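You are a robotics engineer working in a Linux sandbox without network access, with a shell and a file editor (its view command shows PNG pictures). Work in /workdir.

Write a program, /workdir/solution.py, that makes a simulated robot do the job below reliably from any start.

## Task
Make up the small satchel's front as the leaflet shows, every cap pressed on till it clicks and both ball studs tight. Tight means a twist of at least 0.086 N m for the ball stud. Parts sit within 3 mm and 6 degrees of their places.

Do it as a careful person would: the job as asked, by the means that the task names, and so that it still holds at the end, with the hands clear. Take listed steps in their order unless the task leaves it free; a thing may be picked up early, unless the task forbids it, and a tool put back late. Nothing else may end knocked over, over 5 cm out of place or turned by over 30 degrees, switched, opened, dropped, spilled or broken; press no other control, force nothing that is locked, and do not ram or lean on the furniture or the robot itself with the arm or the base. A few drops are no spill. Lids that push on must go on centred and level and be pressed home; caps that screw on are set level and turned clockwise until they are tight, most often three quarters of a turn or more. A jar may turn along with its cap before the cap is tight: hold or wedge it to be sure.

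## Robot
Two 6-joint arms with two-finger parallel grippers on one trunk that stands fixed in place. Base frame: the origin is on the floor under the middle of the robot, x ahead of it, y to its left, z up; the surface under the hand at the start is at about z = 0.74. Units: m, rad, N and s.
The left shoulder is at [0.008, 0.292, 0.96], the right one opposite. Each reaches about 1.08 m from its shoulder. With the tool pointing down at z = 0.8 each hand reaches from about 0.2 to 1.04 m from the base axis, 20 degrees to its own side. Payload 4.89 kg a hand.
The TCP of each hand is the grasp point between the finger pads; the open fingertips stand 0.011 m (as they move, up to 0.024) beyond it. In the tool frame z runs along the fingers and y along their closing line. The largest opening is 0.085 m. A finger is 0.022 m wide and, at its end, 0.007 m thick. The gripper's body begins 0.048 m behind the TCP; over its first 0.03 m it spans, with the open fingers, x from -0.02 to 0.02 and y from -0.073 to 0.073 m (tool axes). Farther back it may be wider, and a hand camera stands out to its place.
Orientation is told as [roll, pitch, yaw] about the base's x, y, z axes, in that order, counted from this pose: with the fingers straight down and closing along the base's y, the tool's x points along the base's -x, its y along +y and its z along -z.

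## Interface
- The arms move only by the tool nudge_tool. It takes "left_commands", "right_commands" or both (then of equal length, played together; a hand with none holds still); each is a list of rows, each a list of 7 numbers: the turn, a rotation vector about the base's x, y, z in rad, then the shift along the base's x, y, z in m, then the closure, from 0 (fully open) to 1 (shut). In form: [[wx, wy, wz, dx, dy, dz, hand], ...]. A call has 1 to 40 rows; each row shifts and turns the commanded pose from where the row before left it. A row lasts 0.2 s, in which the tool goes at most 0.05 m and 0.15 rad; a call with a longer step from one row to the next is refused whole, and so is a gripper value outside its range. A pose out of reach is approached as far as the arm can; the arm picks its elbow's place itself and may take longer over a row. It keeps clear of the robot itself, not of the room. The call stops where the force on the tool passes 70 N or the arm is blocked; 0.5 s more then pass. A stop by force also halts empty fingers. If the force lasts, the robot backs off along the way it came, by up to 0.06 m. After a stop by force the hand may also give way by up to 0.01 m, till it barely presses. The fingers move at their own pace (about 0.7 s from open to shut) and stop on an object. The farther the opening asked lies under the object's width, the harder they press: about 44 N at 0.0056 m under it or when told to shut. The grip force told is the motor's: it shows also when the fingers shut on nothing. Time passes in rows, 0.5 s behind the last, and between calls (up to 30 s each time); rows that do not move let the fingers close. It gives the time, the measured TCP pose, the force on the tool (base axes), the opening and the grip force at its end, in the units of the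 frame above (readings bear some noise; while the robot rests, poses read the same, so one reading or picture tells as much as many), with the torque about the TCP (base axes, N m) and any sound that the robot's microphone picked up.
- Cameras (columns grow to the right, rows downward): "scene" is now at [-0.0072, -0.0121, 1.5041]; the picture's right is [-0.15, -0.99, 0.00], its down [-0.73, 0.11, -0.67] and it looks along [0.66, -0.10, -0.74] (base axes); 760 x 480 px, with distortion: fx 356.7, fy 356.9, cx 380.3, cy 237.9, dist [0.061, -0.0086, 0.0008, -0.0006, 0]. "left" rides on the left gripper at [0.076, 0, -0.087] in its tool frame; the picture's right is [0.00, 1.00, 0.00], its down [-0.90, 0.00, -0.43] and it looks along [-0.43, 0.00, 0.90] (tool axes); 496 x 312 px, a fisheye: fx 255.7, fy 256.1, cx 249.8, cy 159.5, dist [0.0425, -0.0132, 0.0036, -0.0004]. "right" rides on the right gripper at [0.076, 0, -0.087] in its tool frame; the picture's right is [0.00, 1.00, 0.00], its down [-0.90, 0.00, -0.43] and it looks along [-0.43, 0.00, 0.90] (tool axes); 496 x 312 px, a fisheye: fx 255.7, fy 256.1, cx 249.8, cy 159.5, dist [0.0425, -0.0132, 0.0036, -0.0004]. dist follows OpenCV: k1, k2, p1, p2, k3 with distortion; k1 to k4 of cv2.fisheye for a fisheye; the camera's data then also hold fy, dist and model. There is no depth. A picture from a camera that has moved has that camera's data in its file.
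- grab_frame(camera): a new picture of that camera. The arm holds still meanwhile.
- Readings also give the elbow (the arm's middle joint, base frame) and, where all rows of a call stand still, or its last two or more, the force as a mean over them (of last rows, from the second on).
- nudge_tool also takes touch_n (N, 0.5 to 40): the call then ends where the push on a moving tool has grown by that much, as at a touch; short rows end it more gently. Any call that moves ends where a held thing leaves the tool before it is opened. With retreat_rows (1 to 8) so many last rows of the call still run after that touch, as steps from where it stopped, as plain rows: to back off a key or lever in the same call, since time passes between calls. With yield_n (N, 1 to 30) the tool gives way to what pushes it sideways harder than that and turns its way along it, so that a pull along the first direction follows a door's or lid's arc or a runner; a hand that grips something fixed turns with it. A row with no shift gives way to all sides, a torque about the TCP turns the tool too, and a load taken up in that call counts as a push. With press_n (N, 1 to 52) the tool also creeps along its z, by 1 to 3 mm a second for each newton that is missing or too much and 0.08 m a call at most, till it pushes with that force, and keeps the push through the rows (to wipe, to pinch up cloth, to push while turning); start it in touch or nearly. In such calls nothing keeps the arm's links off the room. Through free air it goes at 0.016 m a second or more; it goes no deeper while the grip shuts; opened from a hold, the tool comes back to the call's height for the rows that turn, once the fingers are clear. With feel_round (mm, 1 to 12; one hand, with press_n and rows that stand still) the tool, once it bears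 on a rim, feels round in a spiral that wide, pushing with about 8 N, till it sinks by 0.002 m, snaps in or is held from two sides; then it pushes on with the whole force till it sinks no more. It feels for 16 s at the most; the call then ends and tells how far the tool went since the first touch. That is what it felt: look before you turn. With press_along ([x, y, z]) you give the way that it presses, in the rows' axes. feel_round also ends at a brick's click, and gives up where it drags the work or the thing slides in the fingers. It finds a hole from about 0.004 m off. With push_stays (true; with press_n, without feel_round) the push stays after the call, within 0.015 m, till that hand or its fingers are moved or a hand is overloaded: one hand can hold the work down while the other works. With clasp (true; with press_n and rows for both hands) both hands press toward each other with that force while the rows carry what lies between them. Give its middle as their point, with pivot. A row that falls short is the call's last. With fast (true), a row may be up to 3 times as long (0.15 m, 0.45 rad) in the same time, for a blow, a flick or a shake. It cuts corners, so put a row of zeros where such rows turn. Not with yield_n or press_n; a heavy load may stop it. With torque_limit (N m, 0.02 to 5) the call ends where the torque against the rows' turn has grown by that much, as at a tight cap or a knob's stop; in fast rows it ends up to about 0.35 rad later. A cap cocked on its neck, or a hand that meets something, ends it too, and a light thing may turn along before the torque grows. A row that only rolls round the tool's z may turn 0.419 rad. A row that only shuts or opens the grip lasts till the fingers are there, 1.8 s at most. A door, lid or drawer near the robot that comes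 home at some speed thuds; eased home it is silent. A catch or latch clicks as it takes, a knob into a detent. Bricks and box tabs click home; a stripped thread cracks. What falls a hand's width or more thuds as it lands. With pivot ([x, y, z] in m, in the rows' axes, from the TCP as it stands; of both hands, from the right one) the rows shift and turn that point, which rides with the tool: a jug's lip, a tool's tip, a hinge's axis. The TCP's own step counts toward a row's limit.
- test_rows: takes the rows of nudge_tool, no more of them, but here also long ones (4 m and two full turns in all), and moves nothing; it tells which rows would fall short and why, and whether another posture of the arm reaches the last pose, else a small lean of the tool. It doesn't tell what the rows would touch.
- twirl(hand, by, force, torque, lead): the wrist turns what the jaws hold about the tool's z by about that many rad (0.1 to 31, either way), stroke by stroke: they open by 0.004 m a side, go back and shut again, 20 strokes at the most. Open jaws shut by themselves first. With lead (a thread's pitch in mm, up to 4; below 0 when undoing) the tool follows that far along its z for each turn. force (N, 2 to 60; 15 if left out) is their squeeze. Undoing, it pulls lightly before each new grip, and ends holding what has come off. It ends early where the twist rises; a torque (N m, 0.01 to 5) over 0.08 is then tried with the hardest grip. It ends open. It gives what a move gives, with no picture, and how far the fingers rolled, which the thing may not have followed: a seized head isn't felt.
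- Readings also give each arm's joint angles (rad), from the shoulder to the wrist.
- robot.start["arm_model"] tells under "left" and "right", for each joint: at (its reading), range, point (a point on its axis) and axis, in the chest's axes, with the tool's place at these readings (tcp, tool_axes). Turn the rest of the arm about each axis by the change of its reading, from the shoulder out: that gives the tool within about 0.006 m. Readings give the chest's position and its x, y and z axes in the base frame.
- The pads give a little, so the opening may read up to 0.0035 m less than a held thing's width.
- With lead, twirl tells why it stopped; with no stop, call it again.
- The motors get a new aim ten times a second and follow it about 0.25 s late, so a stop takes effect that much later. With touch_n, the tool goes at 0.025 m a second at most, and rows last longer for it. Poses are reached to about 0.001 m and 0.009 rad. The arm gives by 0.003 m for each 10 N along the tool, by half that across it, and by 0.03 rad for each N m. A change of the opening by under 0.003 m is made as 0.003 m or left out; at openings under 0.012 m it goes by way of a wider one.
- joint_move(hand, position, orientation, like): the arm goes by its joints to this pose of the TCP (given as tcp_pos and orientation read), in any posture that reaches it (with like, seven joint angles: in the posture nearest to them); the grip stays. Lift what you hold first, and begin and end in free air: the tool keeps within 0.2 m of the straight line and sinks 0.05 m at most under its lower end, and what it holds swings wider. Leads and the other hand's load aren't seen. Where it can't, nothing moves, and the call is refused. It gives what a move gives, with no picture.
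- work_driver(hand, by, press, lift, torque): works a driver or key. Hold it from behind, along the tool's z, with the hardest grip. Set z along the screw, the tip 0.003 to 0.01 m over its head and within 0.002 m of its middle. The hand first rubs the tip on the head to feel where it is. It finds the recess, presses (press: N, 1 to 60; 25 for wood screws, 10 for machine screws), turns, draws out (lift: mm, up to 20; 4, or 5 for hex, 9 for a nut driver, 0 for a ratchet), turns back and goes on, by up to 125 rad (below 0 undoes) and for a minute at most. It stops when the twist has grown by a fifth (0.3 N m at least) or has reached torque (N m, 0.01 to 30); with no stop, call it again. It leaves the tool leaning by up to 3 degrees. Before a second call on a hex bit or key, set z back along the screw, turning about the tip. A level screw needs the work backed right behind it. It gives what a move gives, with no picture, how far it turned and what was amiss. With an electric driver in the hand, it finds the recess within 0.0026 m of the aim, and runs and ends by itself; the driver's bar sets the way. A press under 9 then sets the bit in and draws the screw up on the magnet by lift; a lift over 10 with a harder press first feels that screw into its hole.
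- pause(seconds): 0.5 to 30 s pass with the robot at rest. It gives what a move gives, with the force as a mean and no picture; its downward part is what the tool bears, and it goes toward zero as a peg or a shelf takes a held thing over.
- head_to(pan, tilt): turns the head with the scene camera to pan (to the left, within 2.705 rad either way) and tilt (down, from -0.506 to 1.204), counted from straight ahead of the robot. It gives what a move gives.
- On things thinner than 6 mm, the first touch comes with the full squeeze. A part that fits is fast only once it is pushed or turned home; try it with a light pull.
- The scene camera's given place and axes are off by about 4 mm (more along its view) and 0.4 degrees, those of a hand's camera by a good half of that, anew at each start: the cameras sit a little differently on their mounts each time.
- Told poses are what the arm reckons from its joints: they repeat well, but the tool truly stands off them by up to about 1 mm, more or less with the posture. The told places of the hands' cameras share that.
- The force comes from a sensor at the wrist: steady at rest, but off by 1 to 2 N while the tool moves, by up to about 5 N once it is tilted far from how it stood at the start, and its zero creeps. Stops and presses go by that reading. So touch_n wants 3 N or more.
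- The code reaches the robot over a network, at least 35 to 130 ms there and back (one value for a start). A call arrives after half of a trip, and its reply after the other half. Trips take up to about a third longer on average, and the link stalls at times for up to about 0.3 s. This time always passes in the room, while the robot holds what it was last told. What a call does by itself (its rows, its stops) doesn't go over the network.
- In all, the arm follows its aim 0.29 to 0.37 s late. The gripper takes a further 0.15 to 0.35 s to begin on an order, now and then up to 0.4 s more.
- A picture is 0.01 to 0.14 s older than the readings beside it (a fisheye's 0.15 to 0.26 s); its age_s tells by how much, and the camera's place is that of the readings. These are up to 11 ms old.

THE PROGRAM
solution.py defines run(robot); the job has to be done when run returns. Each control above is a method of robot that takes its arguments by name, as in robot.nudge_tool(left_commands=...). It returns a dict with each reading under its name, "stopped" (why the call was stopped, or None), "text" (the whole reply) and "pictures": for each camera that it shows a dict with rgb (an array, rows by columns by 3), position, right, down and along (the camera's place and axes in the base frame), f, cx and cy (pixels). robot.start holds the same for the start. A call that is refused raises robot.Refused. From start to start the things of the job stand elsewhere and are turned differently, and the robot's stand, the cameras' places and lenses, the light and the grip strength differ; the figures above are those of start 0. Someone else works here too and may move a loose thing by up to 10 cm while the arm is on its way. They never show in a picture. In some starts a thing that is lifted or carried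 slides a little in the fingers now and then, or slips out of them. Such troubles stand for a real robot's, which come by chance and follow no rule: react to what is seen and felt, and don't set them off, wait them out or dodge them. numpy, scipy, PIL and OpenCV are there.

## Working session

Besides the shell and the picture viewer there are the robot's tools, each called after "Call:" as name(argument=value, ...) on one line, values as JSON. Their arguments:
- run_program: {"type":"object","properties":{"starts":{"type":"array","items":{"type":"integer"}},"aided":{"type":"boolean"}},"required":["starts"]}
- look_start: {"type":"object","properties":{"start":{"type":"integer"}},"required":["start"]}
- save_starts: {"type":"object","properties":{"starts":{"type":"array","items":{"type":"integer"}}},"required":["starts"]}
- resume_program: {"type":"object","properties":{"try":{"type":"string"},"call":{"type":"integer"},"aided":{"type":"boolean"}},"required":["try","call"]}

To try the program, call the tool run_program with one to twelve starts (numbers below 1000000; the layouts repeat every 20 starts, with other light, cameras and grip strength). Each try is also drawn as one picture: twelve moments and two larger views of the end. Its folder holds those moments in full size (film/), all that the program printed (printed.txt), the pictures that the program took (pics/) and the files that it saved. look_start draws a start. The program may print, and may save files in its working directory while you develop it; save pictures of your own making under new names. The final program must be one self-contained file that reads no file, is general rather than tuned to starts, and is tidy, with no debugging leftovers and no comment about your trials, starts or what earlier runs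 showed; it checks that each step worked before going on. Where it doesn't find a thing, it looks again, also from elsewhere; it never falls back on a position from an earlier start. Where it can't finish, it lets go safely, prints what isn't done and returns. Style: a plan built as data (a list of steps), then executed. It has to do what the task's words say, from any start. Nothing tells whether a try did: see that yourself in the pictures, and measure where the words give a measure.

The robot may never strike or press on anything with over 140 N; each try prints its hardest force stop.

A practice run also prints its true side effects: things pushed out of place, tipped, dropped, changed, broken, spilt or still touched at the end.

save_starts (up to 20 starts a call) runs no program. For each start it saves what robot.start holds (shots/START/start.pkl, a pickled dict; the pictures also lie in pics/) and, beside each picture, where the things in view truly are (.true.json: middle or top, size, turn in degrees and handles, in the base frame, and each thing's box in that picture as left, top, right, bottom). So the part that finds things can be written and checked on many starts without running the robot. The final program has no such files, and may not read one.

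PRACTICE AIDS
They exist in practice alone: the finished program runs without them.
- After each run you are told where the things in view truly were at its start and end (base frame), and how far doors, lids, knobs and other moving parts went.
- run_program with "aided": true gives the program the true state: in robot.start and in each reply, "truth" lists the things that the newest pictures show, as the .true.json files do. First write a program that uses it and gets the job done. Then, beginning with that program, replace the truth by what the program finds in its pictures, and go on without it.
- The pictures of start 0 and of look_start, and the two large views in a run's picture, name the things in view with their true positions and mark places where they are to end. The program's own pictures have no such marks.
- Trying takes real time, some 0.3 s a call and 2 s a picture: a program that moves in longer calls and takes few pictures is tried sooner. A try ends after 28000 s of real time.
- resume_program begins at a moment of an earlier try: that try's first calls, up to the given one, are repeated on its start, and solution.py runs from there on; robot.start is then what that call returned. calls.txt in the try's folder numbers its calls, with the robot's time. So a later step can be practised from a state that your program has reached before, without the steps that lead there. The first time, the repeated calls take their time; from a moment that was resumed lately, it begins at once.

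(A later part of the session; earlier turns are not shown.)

```bash
cd /workdir; cat dev/p1_*.py dev/p2_*.py dev/p3_*.py
```

```text
from collections import Counter
from dataclasses import dataclass, field
from functools import lru_cache

import cv2
import numpy as np
from scipy.spatial.transform import Rotation

MM = 1e-3
UP = np.array([0.0, 0.0, 1.0])


# ---------------------------------------------------------------- poses

def frame(position=(0, 0, 0), turn=(0, 0, 0)):
    """A 4 x 4 pose from a position and a rotation vector."""
    pose = np.eye(4)
    pose[:3, :3] = cv2.Rodrigues(np.array(turn, float))[0]
    pose[:3, 3] = position
    return pose


def level(position, yaw=0.0):
    return frame(position, (0, 0, yaw))


def inverse(pose):
    return np.linalg.inv(pose)


def carry(pose, points):
    return np.asarray(points, float) @ pose[:3, :3].T + pose[:3, 3]


def shifted(pose, by):
    return frame(by) @ pose


def lifted(pose, height):
    return shifted(pose, (0, 0, height))


def varied(pose, change):
    """The pose shifted by change[:3] and turned in place by change[3:], in the outer axes."""
    result = frame(turn=change[3:6]) @ pose
    result[:3, 3] = pose[:3, 3] + change[:3]
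    return result


def difference(pose, start):
    """The change that takes start to pose; the counterpart of varied."""
    turn = Rotation.from_matrix(pose[:3, :3] @ start[:3, :3].T).as_rotvec()
    return np.r_[pose[:3, 3] - start[:3, 3], turn]


def yaw_of(pose):
    """The turn about the vertical, told by the y axis, so that a lean about that axis doesn't change it."""
    return np.arctan2(-pose[0, 1], pose[1, 1])


def glide(start, end, step, turn):
    """Even steps from one pose to another, with the yaw and the lean changing apart."""
    ends = np.array([np.r_[pose[:3, 3], yaw_of(pose), difference(pose, level((0, 0, 0), yaw_of(pose)))[3:]
                           @ level((0, 0, 0), yaw_of(pose))[:3, :3]] for pose in (start, end)])
    change = ends[1] - ends[0]
    count = max(1, int(np.ceil(max(norm(change[:3]) / step, norm(change[3:]) / turn))))
    return [level(at[:3], at[3]) @ frame(turn=at[4:]) for at in np.linspace(*ends, count + 1)[1:]]


def tilt_of(pose):
    return np.arccos(np.clip(pose[2, 2], -1, 1))


def wrap(angle):
    return (angle + np.pi) % (2 * np.pi) - np.pi


def norm(vector):
    return float(np.linalg.norm(vector))


def unit(vectors):
    return vectors / (np.linalg.norm(vectors, axis=-1, keepdims=True) + 1e-12)


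def lattice(low, high, spacing):
    """Evenly spaced points that fill a box, its faces included."""
    axes = [np.linspace(a, b, 1 + int(np.ceil((b - a) / spacing))) for a, b in zip(low, high)]
    return np.stack(np.meshgrid(*axes, indexing='ij'), -1).reshape(-1, len(axes))


# ---------------------------------------------------------------- shapes (drawn in mm)

STEP, LIGHT_LINE, DARK_LINE = 0, 1, -1
HOLE_RADIUS = 2.5

# Heights of the surfaces that things rest on.
TABLE, BOARD, PEDESTAL, RISER, FACE = 0.740, 0.748, 0.755, 0.757, 0.782

# A colour is a range of log(red / green) and a range of log(blue / green), after white balance.
GREY = (-0.08, 0.08), (-0.11, 0.10)
WOOD = (0.09, 0.27), (-0.38, -0.12)
TAN = (0.08, 0.32), (-0.47, -0.18)
CREAM = (-0.03, 0.18), (-0.35, -0.10)
BROWN = (0.27, 0.62), (-0.48, -0.16)
DARK_BROWN = (0.17, 0.50), (-0.22, 0.02)
GREEN = (-0.75, -0.18), (-0.16, 0.14)
RED = (0.55, 1.40), (-0.25, 0.25)
GOLD = (0.03, 0.50), (-2.00, -0.42)
BLUE = (-1.00, -0.12), (0.18, 1.10)
PINK = (0.22, 0.80), (0.03, 0.40)


def arc(x, y, radius, start, end):
    angles = np.radians(np.linspace(start, end, 2 + int(abs(end - start) / 12)))
    return np.c_[x + radius * np.cos(angles), y + radius * np.sin(angles)]


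def mirrored(right_half):
    """A closed anticlockwise outline from its right half, given from the bottom up."""
    half = np.vstack(right_half).astype(float)
    return np.vstack([half, half[::-1] * (-1, 1), half[:1]])


def rounded(half_width, bottom, top, bottom_radius, top_radius):
    return mirrored([arc(half_width - bottom_radius, bottom + bottom_radius, bottom_radius, -90, 0),
                     arc(half_width - top_radius, top - top_radius, top_radius, 0, 90)])


def raised(line, height):
    """Points in m from a flat line and its height, both in mm."""
    return np.c_[line, np.full(len(line), height)] * MM


def along(line, spacing):
    """Evenly spaced points on a line of points, and the line's direction at each."""
    run = np.r_[0, np.cumsum(np.linalg.norm(np.diff(line, axis=0), axis=1))]
    count = max(2, int(round(run[-1] / spacing)))
    places = (np.arange(count) + 0.5) * run[-1] / count

    def at(offset):
        return np.stack([np.interp(places + offset, run, column) for column in line.T], -1)

    return at(0), unit(at(0.3 * spacing) - at(-0.3 * spacing))


def contour_of(lines):
    """Points, directions and kinds from (line in m, spacing in mm, kind of edge) entries."""
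    pieces = []
    for line, spacing, kind in lines:
        points, directions = along(line, spacing * MM)
        pieces.append((points, directions, np.full(len(points), kind)))
    return [np.concatenate(column) for column in zip(*pieces)]


class Shape:
    """spots are (colour, points) pairs, blocks are sets of points whose hulls hold the shape,
    and rests are the poses in which it may lie on a floor at height 0."""

    def __init__(self, name, spots, blocks, rests, stand):
        self.name, self.spots, self.blocks, self.rests, self.stand = name, spots, blocks, rests, stand
        self.box = np.array([blocks[0].min(0), blocks[0].max(0)])


class Plate(Shape):
    """A flat part with its origin on its face; y points to the satchel's handle."""

    def __init__(self, name, colour, outline, holes=(), stitches=None, marks=(), thickness=4.0, trim=None):
        self.height, self.holes = thickness * MM, np.reshape(holes, (-1, 2))
        spacing = np.clip(np.ptp(outline, axis=0).max() / 80, 0.9, 2.2)
        lines = [(raised(outline, 0), spacing, STEP)]
        lines += [(raised(arc(x, y, HOLE_RADIUS, 0, 360), 0), 1.0, STEP) for x, y in holes]
        lines += [(raised(mark, 0), 1.5, DARK_LINE) for mark in marks]
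        if stitches is not None:
            lines.append((raised(stitches, 0), 0.6 * spacing, LIGHT_LINE))
        self.face = contour_of(lines)
        self.foot = contour_of([(raised(outline, -thickness), spacing, STEP)])
        inner = [spot for spot in lattice(outline.min(0), outline.max(0), 3 * spacing)
                 if cv2.pointPolygonTest(outline.astype(np.float32), tuple(spot), True) > 4.5
                 and np.all(np.linalg.norm(self.holes - spot, axis=1) > 5)]
        spots, blocks = [(colour, raised(inner, 0))], [np.vstack([raised(outline, 0), raised(outline, -thickness)])]
        if trim:
            trim_colour, line, height, radius = trim
            spots.append((trim_colour, along(raised(line, height), 2 * MM)[0]))
            blocks.append(np.vstack([raised(arc(x, y, radius, 0, 360), height + radius) for x, y in line]))
        super().__init__(name, spots, blocks, [frame(UP * self.height)], RISER)

    def contour(self, eye):
        """What a camera at eye (in the part's frame) sees of the edges."""
        points, directions, _ = self.foot
        facing = np.sum(np.cross(directions, UP) * unit(eye - points), axis=1) > 0.3
        facing &= self.height < 10 * MM
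        return [np.concatenate([top, low[facing]]) for top, low in zip(self.face, self.foot)]


class Turned(Shape):
    """A round part with its origin in the middle of its foot, made of convex (radius, height) profiles."""

    def __init__(self, name, colour, profiles, bore=None, may_lie=False):
        self.bore = bore
        self.radius, self.height = np.vstack(profiles).max(0) * MM
        ring = unit(along(arc(0, 0, 1, 0, 360), 0.1)[0])
        bodies = [np.vstack([raised(radius * ring, height) for radius, height in profile]) for profile in profiles]
        inner = np.vstack([0.6 * body[::7] + 0.4 * body.mean(0) for body in bodies])
        if bore:
            inner = raised(0.65 * self.radius / MM * ring[::3], self.height / MM)
        rests = [frame()] + [frame(UP * self.radius, (0, np.pi / 2, 0))] * may_lie
        super().__init__(name, [(colour, inner)], bodies, rests, PEDESTAL)
        self.box = np.array([[-self.radius, -self.radius, 0], [self.radius, self.radius, self.height]])

    def contour(self, eye):
        """The silhouette from eye (in the part's frame), and the rims of a flat face."""
        sight = unit(UP * self.height / 2 - eye)
        axes = np.linalg.svd(sight[None])[2][1:]

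        def flat(points):
            return ((points - eye) @ axes.T * norm(eye) / ((points - eye) @ sight)[:, None] / MM).astype(np.float32)

        rims = [body[cv2.convexHull(flat(body), returnPoints=False)[:, 0]] for body in self.blocks]
        pieces = []
        for rim in rims:
            points, directions, kinds = contour_of([(np.vstack([rim, rim[:1]]), 0.7, STEP)])
            free = np.ones(len(points), bool)
            for hull in (flat(other) for other in rims if other is not rim):
                free &= [cv2.pointPolygonTest(hull, (float(u), float(v)), True) < -0.4 for u, v in flat(points)]
            pieces.append((points[free], directions[free], kinds[free]))
        if self.bore:
            top = self.height / MM if eye[2] > 0 else 0.0
            near = np.degrees(np.arctan2(eye[1], eye[0]))
            pieces.append(contour_of([(raised(arc(0, 0, self.bore, 0, 360), top), 0.6, STEP),
                                      (raised(arc(0, 0, self.radius / MM, near - 55, near + 55), top), 0.7, STEP)]))
        return [np.concatenate(column) for column in zip(*pieces)]


def domed(radius, side, height):
    angles = np.radians(np.linspace(0, 80, 7))
    return [(radius, 0), *zip(radius * np.cos(angles), side + (height - side) * np.sin(angles) / np.sin(angles[-1]))]


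LEAFLET = Plate('leaflet', GREY, rounded(210, 0, 297, 0.3, 0.3), thickness=0.0)
LEAFLET_REST = frame((0, 0, 0.004), (np.radians(60), 0, 0))
SATCHEL = Plate('satchel', BROWN, rounded(111.15, -78.1, 78.1, 14, 14), thickness=42.0,
                stitches=rounded(107.4, -74.3, 74.3, 10.6, 10.6),
                trim=(DARK_BROWN, [(-38, 95), (-29, 104), (29, 104), (38, 95)], -21, 5))
FLAP = Plate('flap panel', GREEN, rounded(105.1, -28.1, 28.1, 19, 4.5),
             [(-89, 6), (-54, 6), (-15, 8), (0, -15), (15, 8), (54, 6), (89, 6)],
             rounded(102.15, -25.05, 25.05, 16, 2.5))
POCKET = Plate('pocket panel', TAN, rounded(102.1, -27.1, 27.1, 13, 3.5), [(-89, -4), (-54, -4), (54, -4), (89, -4)])
BADGE = Plate('cat badge', CREAM, mirrored([arc(11, -8.5, 16.1, -90, 0), (27.1, 11.5), (24, 24.7), (9, 11.6)]),
              [(-15, 5.5), (0, -17.5), (15, 5.5)],
              marks=[[(side * 11.5, low), (side * 22.5, high)]
                     for side in (-1, 1) for low, high in ((-13, -7.7), (-16.3, -13.5))])
STRAP = Plate('closing strap', DARK_BROWN, mirrored([(0, -61.9), (9.5, -52.8), arc(5.5, 57.7, 4, 0, 90)]),
              [(0, -42), (0, 50)], mirrored([(0, -57.8), (6.55, -51.4), (6.55, 58.7)]))
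TAB = Plate('ring tab', RED, rounded(10, -14, 21, 10, 0.3), [(0, 0)],
            trim=(GOLD, [(-12, 19), *arc(0, 22.5, 12, 180, 0), (12, 19)], -2, 1.5))
RIVET_CAP = Turned('rivet cap', GOLD, [domed(6.9, 4.2, 6.8)])
EYE_CAP = Turned('eye cap', BLUE, [domed(6.05, 4.3, 7.2)])
NOSE_CAP = Turned('nose cap', PINK, [domed(6.05, 4.3, 7.2)])
CONCHO = Turned('silver concho', GREY, [[(11.1, 0), (11.1, 4)]], bore=2.6)
STUD = Turned('ball stud', GOLD, [[(7.9, 0), (7.9, 7.2), (5, 9.5)], arc(0, 18.2, 8.25, -70, 80)], may_lie=True)

# The satchel's posts: x, y and height.
POSTS = [(0, 27, 13)] + [(side * x, y, height) for side in (-1, 1) for x, y, height in (
    (15, 50, 13), (54.1, 48.1, 13), (89.2, 48.1, 13), (89.2, -44.1, 9), (54.1, -44.1, 17.5))]


# ---------------------------------------------------------------- the hand's shape
# Its frame has the origin at the TCP, z up along the fingers and y along their closing line.

FULL_GAP = 0.085
FINGER_REACH = ([0.0, 12.3, 21.3, 29.3, 42.4, 55.3, 68.4, 85.1], [24.0, 24.1, 24.0, 23.6, 22.2, 20.0, 16.6, 10.8])
CAMERA_MOUNT = frame((-0.0757, 0, 0.087), (0, -np.radians(25.51), 0)) @ np.array(
    [[0, 1, 0, 0], [1, 0, 0, 0], [0, 0, -1, 0], [0, 0, 0, 1.0]])


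def finger_reach(gap):
    """How far the fingertips stand beyond the TCP at this opening."""
    return float(np.interp(gap / MM, *FINGER_REACH)) * MM


class Pads:
    """The outlines of the wide open finger pads."""

    edges = contour_of([(np.array(line) * MM, 0.6, STEP) for side in (-1, 1) for line in (
        [(-9.3, side * 43.4, -10), (-9.3, side * 48.4, -10)],
        [(-6.5, side * 42.4, -10), (8, side * 42.4, -10)],
        [(10.1, side * 42.4, -8), (10.1, side * 42.4, 15)])])

    def contour(self, eye):
        return self.edges


def hand_boxes(gap):
    """Boxes in the hand's frame that hold the fingers and the gripper's body."""
    inner, tip = gap / 2 - 0.7 * MM, -finger_reach(gap)
    boxes = [[(-0.022, -0.075, 0.046), (0.022, 0.075, 0.12)]]
    for side in (-1, 1):
        for half, thickness, low, high in ((0.011, 0.009, tip, tip + 0.040), (0.010, 0.017, tip + 0.004, tip + 0.040),
                                           (0.019, 0.040, tip + 0.034, 0.050)):
            near, far = sorted((side * inner, side * (inner + thickness)))
            boxes.append([(-half, near, low), (half, far, high)])
    return np.array(boxes)


@lru_cache(maxsize=None)
def hand_points(gap):
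    """Points that fill the fingers, the gripper, its camera and the wrist's tube."""
    fingers = [lattice(low, high, 0.004 if high[0] < 0.015 else 0.012) for low, high in hand_boxes(gap)]
    camera = carry(CAMERA_MOUNT, lattice((-0.018, -0.018, -0.030), (0.018, 0.018, 0.005), 0.012))
    tube = [raised(arc(0, 0, radius, 0, 360), height) for radius, height in ((40, 72), (42, 110), (48, 150), (50, 200))]
    return np.vstack([*fingers, camera, *tube])


# ---------------------------------------------------------------- pictures

def tint_of(rgb):
    logs = np.log(rgb + 0.03)
    return logs[..., ::2] - logs[..., 1:2]


def likeness(tints, colour):
    """From 0 to 1, how well each (least tint, greatest tint) meets a colour's ranges."""
    low, high = np.array(colour, np.float32).T
    return np.prod(np.clip(0.5 + np.minimum(tints[..., 2:] - low, high - tints[..., :2]) / 0.06, 0, 1), axis=-1)


def white_balance(images):
    """The gains that make the commonest nearly grey tint, the table's, grey."""
    rgb = np.concatenate([cv2.blur(image, (3, 3)).reshape(-1, 3)[::3] for image in images]) / 255
    tints = tint_of(rgb[(rgb.min(1) > 0.25) & (rgb.max(1) < 0.95)])
    grey = np.array([0.04, -0.10])
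    for radius in (0.2, 0.12, 0.08, 0.06, 0.06):
        grey = np.median(tints[np.linalg.norm(tints - grey, axis=1) < radius], axis=0)
    return np.exp(-1.06 * np.array([grey[0], 0, grey[1]]))


class Picture:
    """A picture with its lens; pose is the camera's, and screens are (pose, box) pairs that hide things."""

    def __init__(self, data, gains=1.0):
        raw = cv2.GaussianBlur(data['rgb'].astype(np.float32) / 255, (0, 0), 0.6)
        self.rgb = raw * np.float32(gains)
        self.lab = cv2.cvtColor(self.rgb / np.float32(np.max(gains)), cv2.COLOR_RGB2Lab)
        burnt = 0.15 * np.clip((raw - 0.93) / 0.05, 0, 1)  # an overexposed channel may be brighter than it reads
        self.tint = np.dstack([tint_of(self.rgb) - burnt[..., 1:2], tint_of(self.rgb) + burnt[..., ::2]])
        self.focal, self.centre = np.array([data['f'], data['fy']]), np.array([data['cx'], data['cy']])
        self.bend, self.fisheye = np.array(data['dist'], float), data['model'] == 'fisheye'
        self.pose = frame(data['position'])
        axes = np.array([data['right'], data['down'], data['along']]).T
        self.pose[:3, :3] = Rotation.from_matrix(axes).as_matrix()
        self.screens = []

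    def pixels(self, points):
        """Where points in the camera's frame fall in the picture."""
        x, y, z = np.moveaxis(points, -1, 0)
        k = self.bend
        if self.fisheye:
            radius = np.hypot(x, y) + 1e-12
            angle = np.arctan2(radius, z)
            scale = angle * np.polyval([*k[::-1], 1], np.minimum(angle, 1.4) ** 2) / radius
            u, v = x * scale, y * scale
        else:
            x, y = x / np.maximum(z, 1e-3), y / np.maximum(z, 1e-3)
            square = x * x + y * y
            scale = np.polyval([k[4], k[1], k[0], 1], np.minimum(square, 3))
            u = x * scale + 2 * k[2] * x * y + k[3] * (square + 2 * x * x)
            v = y * scale + 2 * k[3] * x * y + k[2] * (square + 2 * y * y)
        return np.stack([u, v], -1) * self.focal + self.centre

    def project(self, points):
        return self.pixels(carry(inverse(self.pose), points))

    def shows(self, points, margin=3):
        """Which points in the base frame lie in the picture and behind no screen."""
        pixels = self.project(points)
        seen = np.all((pixels > margin) & (pixels < np.array(self.rgb.shape[1::-1]) - 1 - margin), axis=-1)
        for pose, (low, high) in self.screens:
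            back = inverse(pose)
            eye = carry(back, self.pose[:3, 3])
            way = carry(back, points) - eye + 1e-12
            first, second = (low - eye) / way, (high - eye) / way
            enter, leave = np.minimum(first, second).max(-1), np.maximum(first, second).min(-1)
            seen &= (enter > leave) | (enter > 1) | (leave < 0)
        return seen


def sample(image, pixels):
    pixels = pixels.astype(np.float32)
    return cv2.remap(image, pixels[..., 0], pixels[..., 1], cv2.INTER_CUBIC, borderMode=cv2.BORDER_REPLICATE)


# ---------------------------------------------------------------- fitting a shape's edges

def edge_offsets(picture, pixels, normals, kinds, reach):
    """For each pixel, the offset along its normal to the best edge of its kind, and that edge's worth."""
    steps = np.arange(-int(2 * reach) - 5, int(2 * reach) + 6) / 2
    across = pixels[:, None] + normals[:, None] * steps[:, None]
    sideways = normals[:, None, ::-1] * (0.7, -0.7)
    profile = sum(sample(picture.lab, across + k * sideways) for k in (-1, 0, 1)) / 3
    step = np.linalg.norm(profile[:, 6:-2] - profile[:, 2:-6], axis=-1)
    light = profile[..., 0] * kinds[:, None]
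    before, after = light[:, 4:-4] - light[:, :-8], light[:, 4:-4] - light[:, 8:]
    is_step = (kinds == STEP)[:, None]
    response = np.where(is_step, step, (before + after) / 2)
    strength = np.maximum(np.where(is_step, step / 2, np.minimum(before, after)), 0)[:, 1:-1]
    left, middle, right = response[:, :-2], response[:, 1:-1], response[:, 2:]
    places = steps[5:-5] + 0.25 * np.clip((right - left) / (2 * middle - left - right + 1e-6), -1, 1)
    worth = np.where((middle >= left) & (middle > right), strength ** 2 / (strength ** 2 + 9), 0)
    best = np.argmax(worth * np.exp(-0.5 * (places / reach) ** 2), axis=1)
    rows = np.arange(len(best))
    return places[rows, best], worth[rows, best]


def match_edges(picture, shape, in_camera, reach):
    """The shape's visible edge points, with the edge that each one finds in the picture."""
    points, directions, kinds = shape.contour(inverse(in_camera)[:3, 3])
    if not isinstance(shape, Pads):
        seen = picture.shows(carry(picture.pose @ in_camera, points))
        points, directions, kinds = points[seen], directions[seen], kinds[seen]
    if len(points) == 0:
        return points, np.zeros((0, 2)), np.zeros((0, 2)), np.zeros(0), np.zeros(0)
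    pixels = picture.pixels(carry(in_camera, points))
    normals = unit(picture.pixels(carry(in_camera, points + 1e-4 * directions)) - pixels)[:, ::-1] * (1, -1)
    offsets, worth = edge_offsets(picture, pixels, normals, kinds, reach)
    return points, normals, pixels + normals * offsets[:, None], offsets, worth


def align(sights, spread, reaches):
    """Finds the changes that lay each (picture, shape, changes -> pose in camera) on its edges.

    spread is how large each change is likely to be. Gives the changes, their remaining spread,
    and the share of each sight's edges that the picture bears out.
    """
    spread = np.maximum(spread, 1e-7)
    changes, steps = np.zeros(len(spread)), np.eye(len(spread)) * 1e-5
    for reach in reaches:
        matches = [match_edges(picture, shape, place(changes), reach) for picture, shape, place in sights]
        worth = np.concatenate([match[4] for match in matches])

        def misses(at):
            return np.concatenate([np.sum((picture.pixels(carry(place(at), points)) - found) * normals, axis=1)
                                   for (picture, _, place), (points, normals, found, _, _) in zip(sights, matches)])

        miss = misses(changes)
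        slopes = np.stack([misses(changes + step) - miss for step in steps], -1) / 1e-5
        move = np.zeros(len(spread))
        for _ in range(4):
            weights = 2 * worth / (1 + ((miss + slopes @ move) / (0.3 * reach)) ** 2) ** 2
            stiffness = slopes.T @ (slopes * weights[:, None]) + np.diag(spread ** -2)
            move = -np.linalg.solve(stiffness, slopes.T @ (weights * miss) + changes / spread ** 2)
        changes = changes + move
    shares = []
    for picture, shape, place in sights:
        offsets, worth = match_edges(picture, shape, place(changes), 1.5)[3:]
        shares.append(np.sum(worth * np.exp(-(offsets / 0.8) ** 2)) / max(len(worth), 20))
    return changes, np.sqrt(np.diag(np.linalg.inv(stiffness))), shares


@dataclass
class Fit:
    pose: np.ndarray
    share: float
    doubt: np.ndarray = field(default_factory=lambda: np.zeros(6))


def fit(shape, pose, pictures, spread, reaches=(5, 3.5, 2.5, 1.5, 1.5)):
    """Refines a pose in the base frame; spread is in mm and mrad."""
    sights = [(picture, shape, lambda change, back=inverse(picture.pose): back @ varied(pose, change))
              for picture in pictures]
    change, doubt, shares = align(sights, np.array(spread) * MM, reaches)
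    return Fit(varied(pose, change), float(np.mean(shares)), doubt)
```

```bash
cd /workdir; cat dev/p4_*.py dev/p5_*.py dev/p6_*.py
```

```text
# ---------------------------------------------------------------- finding things

LEAST_SCORE = 0.25


@dataclass(eq=False)
class Thing:
    shape: Shape
    pose: np.ndarray
    score: float = 1.0

    @property
    def middle(self):
        return carry(self.pose, self.shape.box.mean(0))

    def repeats(self, other, pictures):
        """Whether this is only another reading of what the pictures show of the other."""
        if self.shape.spots[0][0] != other.shape.spots[0][0]:
            return False
        shares = []
        for picture in pictures:
            hulls = [cv2.convexHull(picture.project(carry(thing.pose, np.vstack(thing.shape.blocks))).astype(np.float32))
                     for thing in (self, other)]
            shares.append(cv2.intersectConvexConvex(*hulls)[0] / max(1, min(map(cv2.contourArea, hulls))))
        return np.mean(shares) > 0.4


def is_round(shape, pose):
    """Whether the shape looks the same however it is turned about the vertical."""
    return isinstance(shape, Turned) and abs(pose[2, 2]) > 0.9


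def colour_match(shape, pose, pictures):
    """From 0 to 1, how well the pictures show the shape's colours where this pose puts them."""
    matches = []
    for colour, spots in shape.spots:
        points = carry(pose, spots)
        values = np.concatenate([likeness(sample(picture.tint, picture.project(points)[None])[0], colour)
                                 [picture.shows(points)] for picture in pictures])
        matches.append(values.mean() if len(values) else 0.0)
    return matches[0] * np.mean(matches) ** 0.5


def judged(shape, pose, pictures, spread, reaches=(5, 3.5, 2.5, 1.5, 1.5)):
    """Fits a shape near a pose, and scores it by its edges and its colours."""
    pictures = [picture for picture in pictures if picture.shows(carry(pose, shape.spots[0][1])).mean() > 0.3]
    if not pictures:
        return Thing(shape, pose, 0.0)
    result = fit(shape, pose, pictures, spread, reaches)
    return Thing(shape, result.pose, result.share * colour_match(shape, result.pose, pictures))


def best_reading(shape, pose, pictures, reaches=(5, 3.5, 2.5, 1.5, 1.5)):
    """Like judged, but it also tries the shape the other way round, and a long one shifted along its length."""
    if is_round(shape, pose):
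        return judged(shape, pose, pictures, [3, 3, 2, 0, 0, 0], reaches)
    middle, size = carry(pose, shape.box.mean(0)), np.ptp(shape.box, axis=0)
    length = pose[:3, np.argmax(size)]
    shifts = (0, -5 * MM, 5 * MM) if size.max() > 3 * np.median(size) else (0,)
    starts = [level(middle + shift * length, turn) @ shifted(pose, -middle) for turn in (0, np.pi) for shift in shifts]
    return max((judged(shape, start, pictures, [3, 3, 2, 0, 0, 80], reaches) for start in starts),
               key=lambda thing: thing.score)


class TopView:
    """What some pictures show of level planes, as maps whose rows run along x and columns along y."""

    def __init__(self, pictures, centre, half_size, cell=1.5 * MM):
        self.pictures, self.cell, self.cache = pictures, cell, {}
        self.counts = 4 * np.ceil(np.broadcast_to(half_size, 2) / cell / 2).astype(int)
        self.corner = np.array(centre[:2]) - cell * (self.counts - 1) / 2

    def places(self, cells):
        return self.corner + self.cell * np.asarray(cells)

    def covers(self, point):
        """Whether a point lies well within the maps and shows in at least two pictures."""
        cell = (point[:2] - self.corner) / self.cell
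        return (np.all((cell > 15) & (cell < self.counts - 15))
                and sum(picture.shows(point, 25) for picture in self.pictures) >= min(2, len(self.pictures)))

    def layers(self, height):
        """Each picture's weights and tints at this height, and their mean edges as doubled angles."""
        height = round(height / 0.003) * 0.003
        if height not in self.cache:
            coarse = self.places(np.moveaxis(np.indices(self.counts // 4), 0, -1) * 4 + 1.5)
            points = np.dstack([coarse, np.full(coarse.shape[:2], height)])
            size = tuple(self.counts[::-1].tolist())
            weights, tints, edges = [], [], []
            for picture in self.pictures:
                pixels = cv2.resize(picture.project(points), size)
                weights.append(cv2.resize(picture.shows(points, 6).astype(np.float32), size))
                tints.append(sample(picture.tint, pixels))
                lab = sample(picture.lab, pixels)
                by_x, by_y = cv2.Sobel(lab, -1, 0, 1) / 4, cv2.Sobel(lab, -1, 1, 0) / 4
                edge = np.dstack([np.sum(by_x ** 2 - by_y ** 2, -1), np.sum(2 * by_x * by_y, -1)])
                edges.append(edge / (np.sum(by_x ** 2 + by_y ** 2, -1)[..., None] + 60))
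            weights = np.array(weights) / np.maximum(np.sum(weights, 0), 1)
            self.cache[height] = weights, np.array(tints), np.sum(weights[..., None] * edges, 0)
        return self.cache[height]

    def coloured(self, colour, height):
        weights, tints, _ = self.layers(height)
        return np.sum(weights * likeness(tints, colour), 0)

    def guesses(self, shape, rest, floor, bears, count):
        """The likeliest poses of a shape that lies like this on this floor, with their worth."""
        points, directions, kinds = shape.contour(carry(inverse(rest), 0.2 * UP))
        chosen = np.flatnonzero(kinds == STEP)[::max(1, np.sum(kinds == STEP) // 60)]
        points, directions = carry(rest, points[chosen]), directions[chosen] @ rest[:3, :3].T
        if not np.any(bears(self.places(lattice((0, 0), self.counts, 6)), floor)):
            return []
        colour, spots = shape.spots[0]
        spots = carry(rest, spots[::max(1, len(spots) // 25)])
        height = floor + np.median(points[:, 2])
        tinted = self.coloured(colour, height).astype(np.float32)
        radius = int(np.linalg.norm(points[:, :2], axis=1).max() / self.cell) + 2
        edges, tints = (np.pad(cv2.GaussianBlur(layer, (0, 0), 0.8), radius).ravel()
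                        for layer in (self.layers(height)[2][..., 0], tinted))
        slants = np.pad(cv2.GaussianBlur(self.layers(height)[2][..., 1], (0, 0), 0.8), radius).ravel()
        cells = np.argwhere(cv2.blur(tinted, (5, 5)) > 0.3)
        cells = cells[bears(self.places(cells), floor) & ((cells.sum(1) % 2 == 0) | (radius < 30))]
        strides = np.array([tinted.shape[1] + 2 * radius, 1])
        starts = ((cells + radius) @ strides)[:, None]
        yaws = [0.0] if is_round(shape, rest) else np.linspace(0, 2 * np.pi, 12 + 2 * radius, endpoint=False)
        worths = []
        for yaw in yaws:
            on_edges, on_spots = (starts + np.round(carry(level((0, 0, 0), yaw), at)[:, :2] / self.cell).astype(int) @ strides
                                  for at in (points, spots))
            doubled = 2 * (np.arctan2(directions[:, 1], directions[:, 0]) + yaw + np.pi / 2).astype(np.float32)
            outline = (edges[on_edges] @ np.cos(doubled) + slants[on_edges] @ np.sin(doubled)) / len(points)
            worths.append((outline + tints[on_spots].mean(1)) / 2)
        worths, guesses = np.array(worths), []
        best = worths.max(0)
        while len(guesses) < count and len(best) and best.max() > 0.45:
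            peak = np.argmax(best)
            pose = level((*self.places(cells[peak]), floor), yaws[np.argmax(worths[:, peak])]) @ rest
            guesses.append((best[peak], pose))
            best[np.linalg.norm(cells - cells[peak], axis=1) < 6] = 0
        return guesses

    def find(self, shape, floors, bears, count):
        """Things of this shape on those floors for which bears(places, floor) holds, best first."""
        things = []
        for rest in shape.rests:
            guesses = [guess for floor in floors if floor != shape.stand or rest is shape.rests[0]
                       for guess in self.guesses(shape, rest, floor, bears, count)]
            guesses = sorted(guesses, key=lambda guess: -guess[0])[:count + 1 if isinstance(shape, Plate) else None]
            things += [best_reading(shape, pose, self.pictures) for _, pose in guesses]
        for thing in things:
            thing.score *= 1 if abs(floor_of(thing) - shape.stand) < 3.5 * MM else 0.8
        return sorted(things, key=lambda thing: -thing.score)


def find_wall(scene):
    """The y of the wall on the right, from the dark crease along its foot."""
    xs, ys = np.arange(0.36, 0.95, 0.004), np.arange(-0.9, -0.4, 0.002)
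    points = np.stack(np.meshgrid(xs, ys, TABLE, indexing='ij'), -1)[:, :, 0]
    light = sample(scene.lab[..., 0], scene.project(points))
    return float(ys[6 + np.argmax(np.median(light[:, 12:] + light[:, :-12] - 2 * light[:, 6:-6], axis=0))])


def find_board(view, satchel, outward):
    """The corners of the wooden board on one side of the satchel, or None."""
    wood = (view.coloured(WOOD, BOARD) > 0.6).astype(np.uint8)
    wood = cv2.morphologyEx(wood, cv2.MORPH_OPEN, np.ones((5, 5), np.uint8))
    wood = cv2.morphologyEx(wood, cv2.MORPH_CLOSE, np.ones((7, 7), np.uint8))
    patches = [view.places(outline[:, 0, ::-1]).astype(np.float32)
               for outline in cv2.findContours(wood, cv2.RETR_EXTERNAL, cv2.CHAIN_APPROX_SIMPLE)[0]]
    patches = [patch for patch in patches if cv2.contourArea(patch) > 0.004 and 0.42 < patch[:, 0].mean() < 0.95
               and (patch[:, 1].mean() - satchel[1, 3]) * outward > 0.1]
    return raised(cv2.boxPoints(cv2.minAreaRect(np.vstack(patches))) / MM, BOARD / MM) if patches else None


def find_leaflet(scene, behind):
    """The pose of the leaflet's foot: it is a busy patch with a calm border, farther off than behind."""
    light = scene.lab[..., 0]
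    slope = np.hypot(cv2.Sobel(light, -1, 0, 1), cv2.Sobel(light, -1, 1, 0)) / 4
    busy = cv2.GaussianBlur(slope ** 2 / (slope ** 2 + 25), (0, 0), 1.2)
    inside = raised(lattice((-195, 15), (195, 255), 30), 0)
    outside = along(raised(rounded(228, -20, 315, 1, 1), 0), 25 * MM)[0]
    places = lattice((behind[0] + 0.06, behind[1] - 0.3, TABLE), (behind[0] + 0.36, behind[1] + 0.3, TABLE), 0.01)
    things = []
    for yaw in np.radians(np.arange(-120, -59, 5)):
        pose = level((0, 0, 0), yaw) @ LEAFLET_REST
        within, around = (sample(busy, scene.project(places[:, None] + carry(pose, points))).mean(1)
                          for points in (inside, outside))
        things.append(Thing(LEAFLET, shifted(pose, places[np.argmax(within - around)]), np.max(within - around)))
    fits = [fit(LEAFLET, thing.pose, [scene], [20, 20, 0, 0, 0, 80])
            for thing in sorted(things, key=lambda thing: -thing.score)[:4]]
    return max(fits, key=lambda result: result.share).pose


# ---------------------------------------------------------------- moving a hand

class Trouble(Exception):
    """A step didn't go as it should."""


class Hand:
    """One arm. Its pose is reckoned in the frame that its own camera sees."""

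    HOUSING = 0.065 * unit(lattice((-1, -1, -1), (1, 1, 1), 1))

    def __init__(self, robot, side):
        self.robot, self.side, self.outward = robot, side, 1 if side == 'left' else -1
        self.base = np.array([0.06, 0.42 * self.outward, 0.96])
        self.mount, self.gains, self.rise, self.offset = CAMERA_MOUNT, 1.0, 0.0, np.zeros(3)
        self.heard_snap = False
        self.note(robot.start)
        self.closure = 0.0

    def note(self, reply):
        self.told = np.array(reply[f'{self.side}_tcp_pos'])
        self.pose = frame(self.told + self.offset,
                          Rotation.from_euler('xyz', reply[f'{self.side}_orientation']).as_rotvec())
        self.gap, self.grip = reply[f'{self.side}_finger_gap'], reply[f'{self.side}_grasp_force']
        self.heard_snap |= any(line.startswith('heard') and 'snap' in line
                               for line in reply.get('text', '').splitlines())
        return reply.get('stopped')

    def posture(self, pose):
        """For a pose of the hand: points on the wrist's housings, the arm's stretch and the wrist's roll."""
        wrist = pose[:3, 3] + 0.242 * pose[:3, 2]
        x, y, _ = wrist - self.base
        azimuth = np.arctan2(y, x) + self.outward * np.arcsin(min(1, 0.134 / np.hypot(x, y)))
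        across = np.array([-np.sin(azimuth), np.cos(azimuth), 0])
        back = unit(np.cross(pose[:3, 2], across))
        joints = wrist + np.array([0 * back, 0.1 * back, 0.1 * back + 0.127 * self.outward * across])
        roll = np.arctan2(back @ pose[:3, 1], -back @ pose[:3, 0])
        return (joints[:, None] + self.HOUSING).reshape(-1, 3), norm(joints[2] - self.base), roll

    def rows(self, poses, step=0.04, turn=0.14):
        path = [self.pose]
        for pose in poses:
            path += glide(path[-1], pose, step, turn)
        changes = [difference(after, before) for before, after in zip(path, path[1:])]
        return [[*change[3:].tolist(), *change[:3].tolist(), self.closure] for change in changes]

    def still(self, count):
        return [[0.0] * 6 + [self.closure]] * count

    def play(self, rows, **options):
        """Plays rows; gives the reason if they were stopped."""
        for first in range(0, len(rows), 40):
            stopped = self.note(self.robot.nudge_tool(**{f'{self.side}_commands': rows[first:first + 40]}, **options))
            if stopped:
                return stopped
        return None

    def move(self, *poses, step=0.04):
        stopped = self.play(self.rows(poses, step) + self.still(1))
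        if stopped:
            raise Trouble(f'the {self.side} arm was {stopped}')

    def feel(self, goal, force=4.0, step=2 * MM):
        """Goes toward the goal till it touches something; gives how high above the goal it ends."""
        self.play(self.rows([goal], step), touch_n=force)
        return self.pose[2, 3] - goal[2, 3]

    def settle(self, target, shift=0.35 * MM, turn=0.005):
        """Corrects the pose by way of small detours, since the arm ignores very small steps."""
        for _ in range(5):
            error = difference(target, self.pose)
            turned = max(abs(error[5]), norm(error[3:5]) / 2) > turn
            if not turned and norm(error[:2]) < shift and abs(error[2]) < 2.5 * shift:
                return
            goal = target if turned else shifted(self.pose, error[:3])
            self.move(varied(goal, np.array([0, 0, 0.003, 0, 0, 0.02 * turned])), goal)

    def ask_gap(self, gap):
        """Sets the opening for the rows to come."""
        self.closure = float(np.clip(1 - gap / FULL_GAP, 0, 1))

    def set_gap(self, gap):
        self.ask_gap(gap)
        self.play(self.still(2))

    @property
    def holds(self):
        return self.closure > 0 and self.grip > 8 and self.gap > FULL_GAP * (1 - self.closure) + 1.5 * MM

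    def snapshot(self):
        return self.robot.grab_frame(camera=self.side)['pictures'][self.side]

    def develop(self, data):
        """The Picture of a snapshot that was taken at the present opening."""
        picture = Picture(data, self.gains)
        picture.hand = lifted(picture.pose @ inverse(CAMERA_MOUNT), self.rise)
        picture.pose = picture.hand @ self.mount
        picture.screens = [(picture.hand, box) for box in hand_boxes(self.gap)]
        return picture

    def look(self):
        picture = self.develop(self.snapshot())
        self.pose, self.offset = picture.hand, picture.hand[:3, 3] - self.told
        return picture

    def calibrate(self, pictures, satchel):
        """Finds how the camera sits on the hand from views of the satchel and of the open fingers."""
        sights = [(picture, SATCHEL, lambda change, hand=picture.hand:
                   inverse(hand @ varied(CAMERA_MOUNT, change[:6])) @ varied(satchel, change[6:]))
                  for picture in pictures]
        sights += [(picture, Pads(), lambda change: inverse(varied(CAMERA_MOUNT, change[:6]))) for picture in pictures]
        spread = np.array([3, 3, 3, 6, 6, 6, 6, 6, 3, 0, 0, 40]) * MM
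        change, _, shares = align(sights, spread, (9, 6, 4, 2.5, 1.5, 1.5))
        satchel = varied(satchel, change[6:])
        self.mount, self.rise = varied(CAMERA_MOUNT, change[:6]), FACE - satchel[2, 3]
        return Fit(lifted(satchel, self.rise), min(shares))


# ---------------------------------------------------------------- what stands where

class Heights:
    """A map of how high things stand, in cells of 1 mm."""

    CORNER, SIZE = np.array([0.0, -0.95]), np.array([1300, 1800])

    def __init__(self, cells=None):
        self.cells = np.full(self.SIZE, TABLE, np.float32) if cells is None else cells

    @classmethod
    def index(cls, points):
        return np.clip(np.round((points[..., :2] - cls.CORNER) / MM), 0, cls.SIZE - 1).astype(np.int32)

    def at(self, points):
        return self.cells[tuple(np.moveaxis(self.index(points), -1, 0))]

    def paint(self, points):
        """Raises the map over the points' hull to the highest of them."""
        hull = cv2.convexHull(np.ascontiguousarray(self.index(points)[:, ::-1]))
        column, row, width, height = cv2.boundingRect(hull)
        patch = cv2.fillConvexPoly(np.zeros((height, width), np.float32), hull - np.int32([column, row]),
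                                   float(points[:, 2].max()))
        area = self.cells[row:row + height, column:column + width]
        np.maximum(area, patch, out=area)

    def grown(self, margin):
        return Heights(cv2.dilate(self.cells, np.ones((2 * margin + 1, 2 * margin + 1), np.uint8)))


def pedestal_at(point):
    return raised(arc(*point[:2] / MM, 5.5, 0, 360), PEDESTAL / MM + 3)


class Room:
    """What is known of the table: the fixtures, the satchel with its parts, and the loose parts."""

    def __init__(self):
        self.wall, self.leaflet, self.satchel, self.overview = None, None, None, None
        self.boards, self.stands, self.doubtful = [], [], []
        self.loose, self.fitted = [], []

    def on_satchel(self):
        return [Thing(shape, self.satchel @ seat) for shape, seat in self.fitted]

    def floors(self):
        """The map of the surfaces that a loose part may lie on."""
        heights = Heights()
        for board in self.boards:
            heights.paint(board)
        for thing in [Thing(SATCHEL, self.satchel), *self.on_satchel()]:
            heights.paint(carry(thing.pose, thing.shape.blocks[0]))
        return heights

    def heights(self, without=None):
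        """The map of everything that is known to be there."""
        heights = self.floors()
        heights.paint(lattice((0, -1, 2), (2, self.wall, 2), 9))
        for up in np.arange(0, 0.297, 0.008):
            edge = carry(self.leaflet, [(-0.212, up - 0.004, 0.002), (0.212, up - 0.004, 0.002)])
            behind = 0.2 * unit(self.leaflet[:3, 1] * (1, 1, 0))
            heights.paint(np.vstack([edge, edge + behind]) + 0.010 * UP)
        posts = [carry(self.satchel, raised(arc(x, y, 2, 0, 360), height)) for x, y, height in POSTS]
        things = [Thing(SATCHEL, self.satchel), *self.on_satchel(), *self.loose]
        blocks = [carry(thing.pose, block) for thing in things if thing is not without for block in thing.shape.blocks]
        for block in self.stands + posts + blocks:
            heights.paint(block)
        return heights

    def note_stands(self):
        """Adds the stands under the loose parts. The pedestals form a grid, so bare ones may continue its rows."""
        standing = [thing for thing in self.loose
                    if tilt_of(thing.pose) < 0.1 and abs(floor_of(thing) - thing.shape.stand) < MM]
        for thing in standing:
            if isinstance(thing.shape, Plate):
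                self.stands.append(carry(thing.pose, thing.shape.blocks[0] * (0.85, 0.85, 0) - thing.shape.height * UP))
            else:
                self.stands.append(pedestal_at(thing.pose[:3, 3]))
        feet = [thing.pose[:3, 3] for thing in standing if isinstance(thing.shape, Turned)]
        beyond = [2 * one - two for one in feet for two in feet if abs(norm(one - two) - 0.045) < 0.004]
        floors = self.floors()
        self.doubtful += [pedestal_at(point) for point in beyond if floors.at(point) > TABLE + MM]

    def rested(self, thing):
        """The thing at the height of the floor under it, if it is near to one."""
        under = self.floors().at(thing.middle + lattice((-0.01, -0.01, 0), (0.01, 0.01, 0), 0.01)).tolist()
        if np.any(np.isclose(under, BOARD)) and tilt_of(thing.pose) < 0.1:
            under.append(thing.shape.stand)
        drop = min(np.array(under) - floor_of(thing), key=abs)
        return Thing(thing.shape, lifted(thing.pose, drop if abs(drop) < 3.5 * MM else 0), thing.score)

    def note_parts(self, view, wanted):
        """Renews the loose parts within a view; wanted tells how many there are of each shape."""
        floors = self.floors()

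        def bears(places, floor):
            around = places[:, None] + lattice((-0.008, -0.008), (0.008, 0.008), 0.008)
            return np.any(abs(floors.at(around) - (BOARD if floor in (PEDESTAL, RISER) else floor)) < MM, axis=1)

        found = []
        for shape, count in wanted.items():
            levels = [shape.stand, BOARD, TABLE, FACE, FACE + 0.004, FACE + 0.008]
            rivals = sum(number for other, number in PART_COUNTS.items() if other.spots[0][0] == shape.spots[0][0])
            found += [thing for thing in view.find(shape, levels, bears, rivals + 1) if thing.score > LEAST_SCORE]
        found.sort(key=lambda thing: -thing.score * norm(np.ptp(thing.shape.box, axis=0)) ** 0.5)
        kept = [thing for thing in self.loose if thing.shape not in wanted or not view.covers(thing.middle)]
        for thing in found:
            if not any(thing.repeats(other, view.pictures) for other in kept + self.on_satchel()):
                kept.append(self.rested(thing))
        kept.sort(key=lambda thing: -thing.score)
        self.loose = [thing for place, thing in enumerate(kept)
                      if sum(other.shape is thing.shape for other in kept[:place]) < wanted.get(thing.shape, 99)]

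    def free_spot(self, without):
        """A bare place on the table in front of the satchel."""
        view = self.overview
        places = view.places(np.moveaxis(np.indices(view.counts), 0, -1))
        bare = (view.coloured(GREY, TABLE) > 0.5) & (self.heights(without).at(places) < TABLE + MM)
        room = cv2.distanceTransform(bare.astype(np.uint8), cv2.DIST_L2, 3) * view.cell
        away = np.linalg.norm(places - (self.satchel[0, 3] - 0.2, -0.05), axis=-1)
        best = np.unravel_index(np.argmin(away + 5 * np.maximum(0.10 - room, 0)), away.shape)
        return np.r_[places[best], TABLE]


def floor_of(thing):
    """The height of the thing's lowest point."""
    return carry(thing.pose, np.vstack(thing.shape.blocks))[:, 2].min() + 0.35 * MM * (tilt_of(thing.pose) > 1)


class Space:
    """Tells where a hand may be."""

    def __init__(self, room, without=None):
        heights = room.heights(without)
        self.tight = heights.grown(1)
        for block in room.doubtful:
            heights.paint(block)
        self.likely, self.roomy = heights.grown(1), heights.grown(5)

    def cost(self, hand, pose, gap, margin=0.3 * MM, load=np.zeros((0, 3))):
        """0 for an easy pose, more for an awkward or cramped one, infinite for one that can't be."""
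        housings, stretch, roll = hand.posture(pose)
        stretch = max(stretch, hand.posture(lifted(pose, 0.03))[1])
        yaw = abs(yaw_of(pose))
        if not 0.2 < stretch < 0.805 or abs(roll) > 2.75 or yaw > 2.6:
            return np.inf
        points = np.vstack([housings, carry(pose, np.vstack([hand_points(round(gap, 3)), load]))])
        cells = tuple(Heights.index(points).T)
        tight, likely, roomy = ((points[:, 2] - layer.cells[cells]).min() < margin
                                for layer in (self.tight, self.likely, self.roomy))
        return np.inf if tight else 4 * likely + 1.5 * roomy + 0.2 * yaw + 30 * max(0, stretch - 0.77)
```

```bash
cd /workdir; cat dev/p7_*.py
```

```text
# ---------------------------------------------------------------- choosing grasps and ways

OPENING, RELEASE = 10 * MM, 6 * MM  # how much wider than a part the fingers open to take it and to let it go
YAWS = np.radians(np.arange(0, 360, 15))

# Where plates are pinched: the point on the face, the yaw of the closing line from the plate's y, and the width.
PLATE_PINCHES = {
    FLAP: [((x, 0), 0, 56.2) for x in (0, -35, 35, -70, 70)],
    POCKET: [((x, 0), 0, 54.2) for x in (0, -35, 35, -70, 70)],
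    BADGE: [((0, 1), np.pi / 2, 54.2)],
    STRAP: [((0, y), np.pi / 2, 19.0) for y in (2, -22, 26)],
    TAB: [((0, 5.5), np.pi / 2, 20.0)],
}


@dataclass
class Grasp:
    pose: np.ndarray  # of the hand, in the part's frame
    width: float
    cost: float


def grasps_of(thing):
    """The ways to take a thing as it lies, the best first."""
    shape, grasps = thing.shape, []

    def add(cost, pinch, yaw, width, bite, lean=0.0, shift=0.0, axes=frame()):
        """The fingertips reach bite mm past the pinch, which lies shift mm off the middle of the pads."""
        pose = (frame(np.array(pinch) * MM) @ axes @ level((0, 0, 0), yaw) @ frame(turn=(0, np.radians(lean), 0))
                @ frame((-shift * MM, 0, finger_reach(width * MM) - bite * MM)))
        grasps.append(Grasp(pose, width * MM, cost + abs(lean) / 10))

    leans = [(0, 0)] + [(side * lean, side * 5) for lean in (12, 20, 28, 36) for side in (-1, 1)]
    if isinstance(shape, Plate):
        for (x, y), yaw, width in PLATE_PINCHES[shape]:
            for turn in (0, np.pi):
                for cost, bite in ((0, 4.6), (1, 3.4)):
                    add(cost + np.hypot(x, y) / 30, (x, y, 0), yaw + turn, width, bite)
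    elif tilt_of(thing.pose) < 0.7:
        top, bites = {STUD: (18.2, (15.7, 7)), CONCHO: (4, (5, 3.4))}.get(shape, (4, (2.8, 2)))
        for yaw in YAWS:
            for lean, shift in leans:
                for cost, bite in enumerate(bites):
                    add(2 * cost, (0, 0, top), yaw, 2 * shape.radius / MM, bite, lean, shift)
    else:
        axes = frame(turn=difference(level((0, 0, 0), np.arctan2(thing.pose[1, 2], thing.pose[0, 2])), thing.pose)[3:]
                     @ thing.pose[:3, :3])
        for yaw, lean in ((0, 45), (0, 52), (np.pi, -38), (np.pi, -45)):
            add(-3, (0, 0, 18.2), yaw, 16.5, 5, lean, np.sign(lean) * 6, axes)
        for turn in (0, np.pi):
            for lean in (0, -15, 15, -30, 30):
                for shift in (0, -6, 6):
                    add(abs(shift) / 6, (0, 0, 18.2), turn, 16.5, 4, lean, shift, axes)
                    add(1 + abs(shift) / 6, (0, 0, 13.2), turn + np.pi / 2, 26.4, 4, lean, shift, axes)
    return sorted(grasps, key=lambda grasp: grasp.cost)


@dataclass
class Move:
    hand: Hand
    thing: Thing
    grasp: Grasp
    goal: np.ndarray
    cost: float
    final: bool = False


def best_move(space, hands, thing, goals, axial=False):
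    """The cheapest way for one hand to take the thing to one of the (cost, pose) goals, or None."""
    best, bound = None, np.inf
    goals = sorted(goals, key=lambda goal: goal[0])
    for grasp in grasps_of(thing):
        if axial and tilt_of(grasp.pose) > 0.01:
            continue
        for extra, hand in enumerate(hands):
            start = grasp.cost + 0.5 * extra
            if goals and start + goals[0][0] < bound:
                start += space.cost(hand, thing.pose @ grasp.pose, grasp.width + OPENING)
            for cost, goal in goals:
                if start + cost < bound:
                    cost += start + space.cost(hand, lifted(goal, 2 * MM) @ grasp.pose, grasp.width + RELEASE)
                    if cost < bound:
                        best, bound = Move(hand, thing, grasp, goal, cost), cost
    return best


def next_move(room, hands, thing, seat):
    """The move that takes the thing to its seat, or else to a free spot from which it can get there."""
    space, shape = Space(room, thing), thing.shape
    turns = YAWS if isinstance(shape, Turned) else [0]
    goals = [(0, room.satchel @ seat @ level((0, 0, 0), yaw)) for yaw in turns]
    move = best_move(space, hands, thing, goals, axial=shape is STUD)
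    if move:
        move.final = True
        return move
    spot = room.free_spot(thing)
    for rest in shape.rests:
        stops = [Thing(shape, level(spot, yaw) @ rest) for yaw in YAWS]
        if is_round(shape, rest):
            goals = [(10, stop.pose) for stop in stops]
        else:
            onward = [best_move(space, hands, stop, goals) for stop in stops]
            goals = [(10 + move.cost, move.thing.pose) for move in onward if move]
        move = best_move(space, hands, thing, goals)
        if move:
            return move
    return None


def viewpoints(space, hand, point, height, count):
    """Poses from which the hand's camera sees a point from different sides, and their cost."""
    options = [(space.cost(hand, pose, FULL_GAP, 0.02) + 20 * abs(ahead - 0.01), pose)
               for yaw in np.arange(-8, 9) * 0.3 for ahead in (0.01, 0.05, 0.09)
               for pose in [level(point, yaw) @ frame((-ahead, 0, height))]]
    chosen, total = [], 0.0
    for cost, pose in sorted(options, key=lambda option: option[0]):
        if len(chosen) < count and cost < np.inf and all(abs(yaw_of(pose) - yaw_of(other)) > 0.85 for other in chosen):
            chosen.append(pose)
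            total += cost
    return sorted(chosen, key=yaw_of), total + 10 * (count - len(chosen))


def way_to(space, hand, goal, load):
    """Poses that lead up, across in clear air, and down to the goal."""
    gap = max(hand.gap, FULL_GAP * (1 - hand.closure))
    for by_middle in (False, True):
        for height in (0.80, 0.82, 0.84, 0.86, 0.88, 0.91, 0.95):
            first, last = (lifted(pose, max(0, height - pose[2, 3])) for pose in (hand.pose, goal))
            middle = np.array([0.52, 0.12 * hand.outward, max(height, 0.90)])
            between = [shifted(pose, middle - pose[:3, 3]) for pose in (first, last) if by_middle]
            corners = [first, *between, last]
            path = [pose for start, end in zip(corners, corners[1:]) for pose in glide(start, end, 0.015, 0.15)]
            if all(space.cost(hand, pose, gap, 0.015, load) < np.inf for pose in path):
                return [*corners, goal]
    raise Trouble(f'the {hand.side} hand has no clear way')
```

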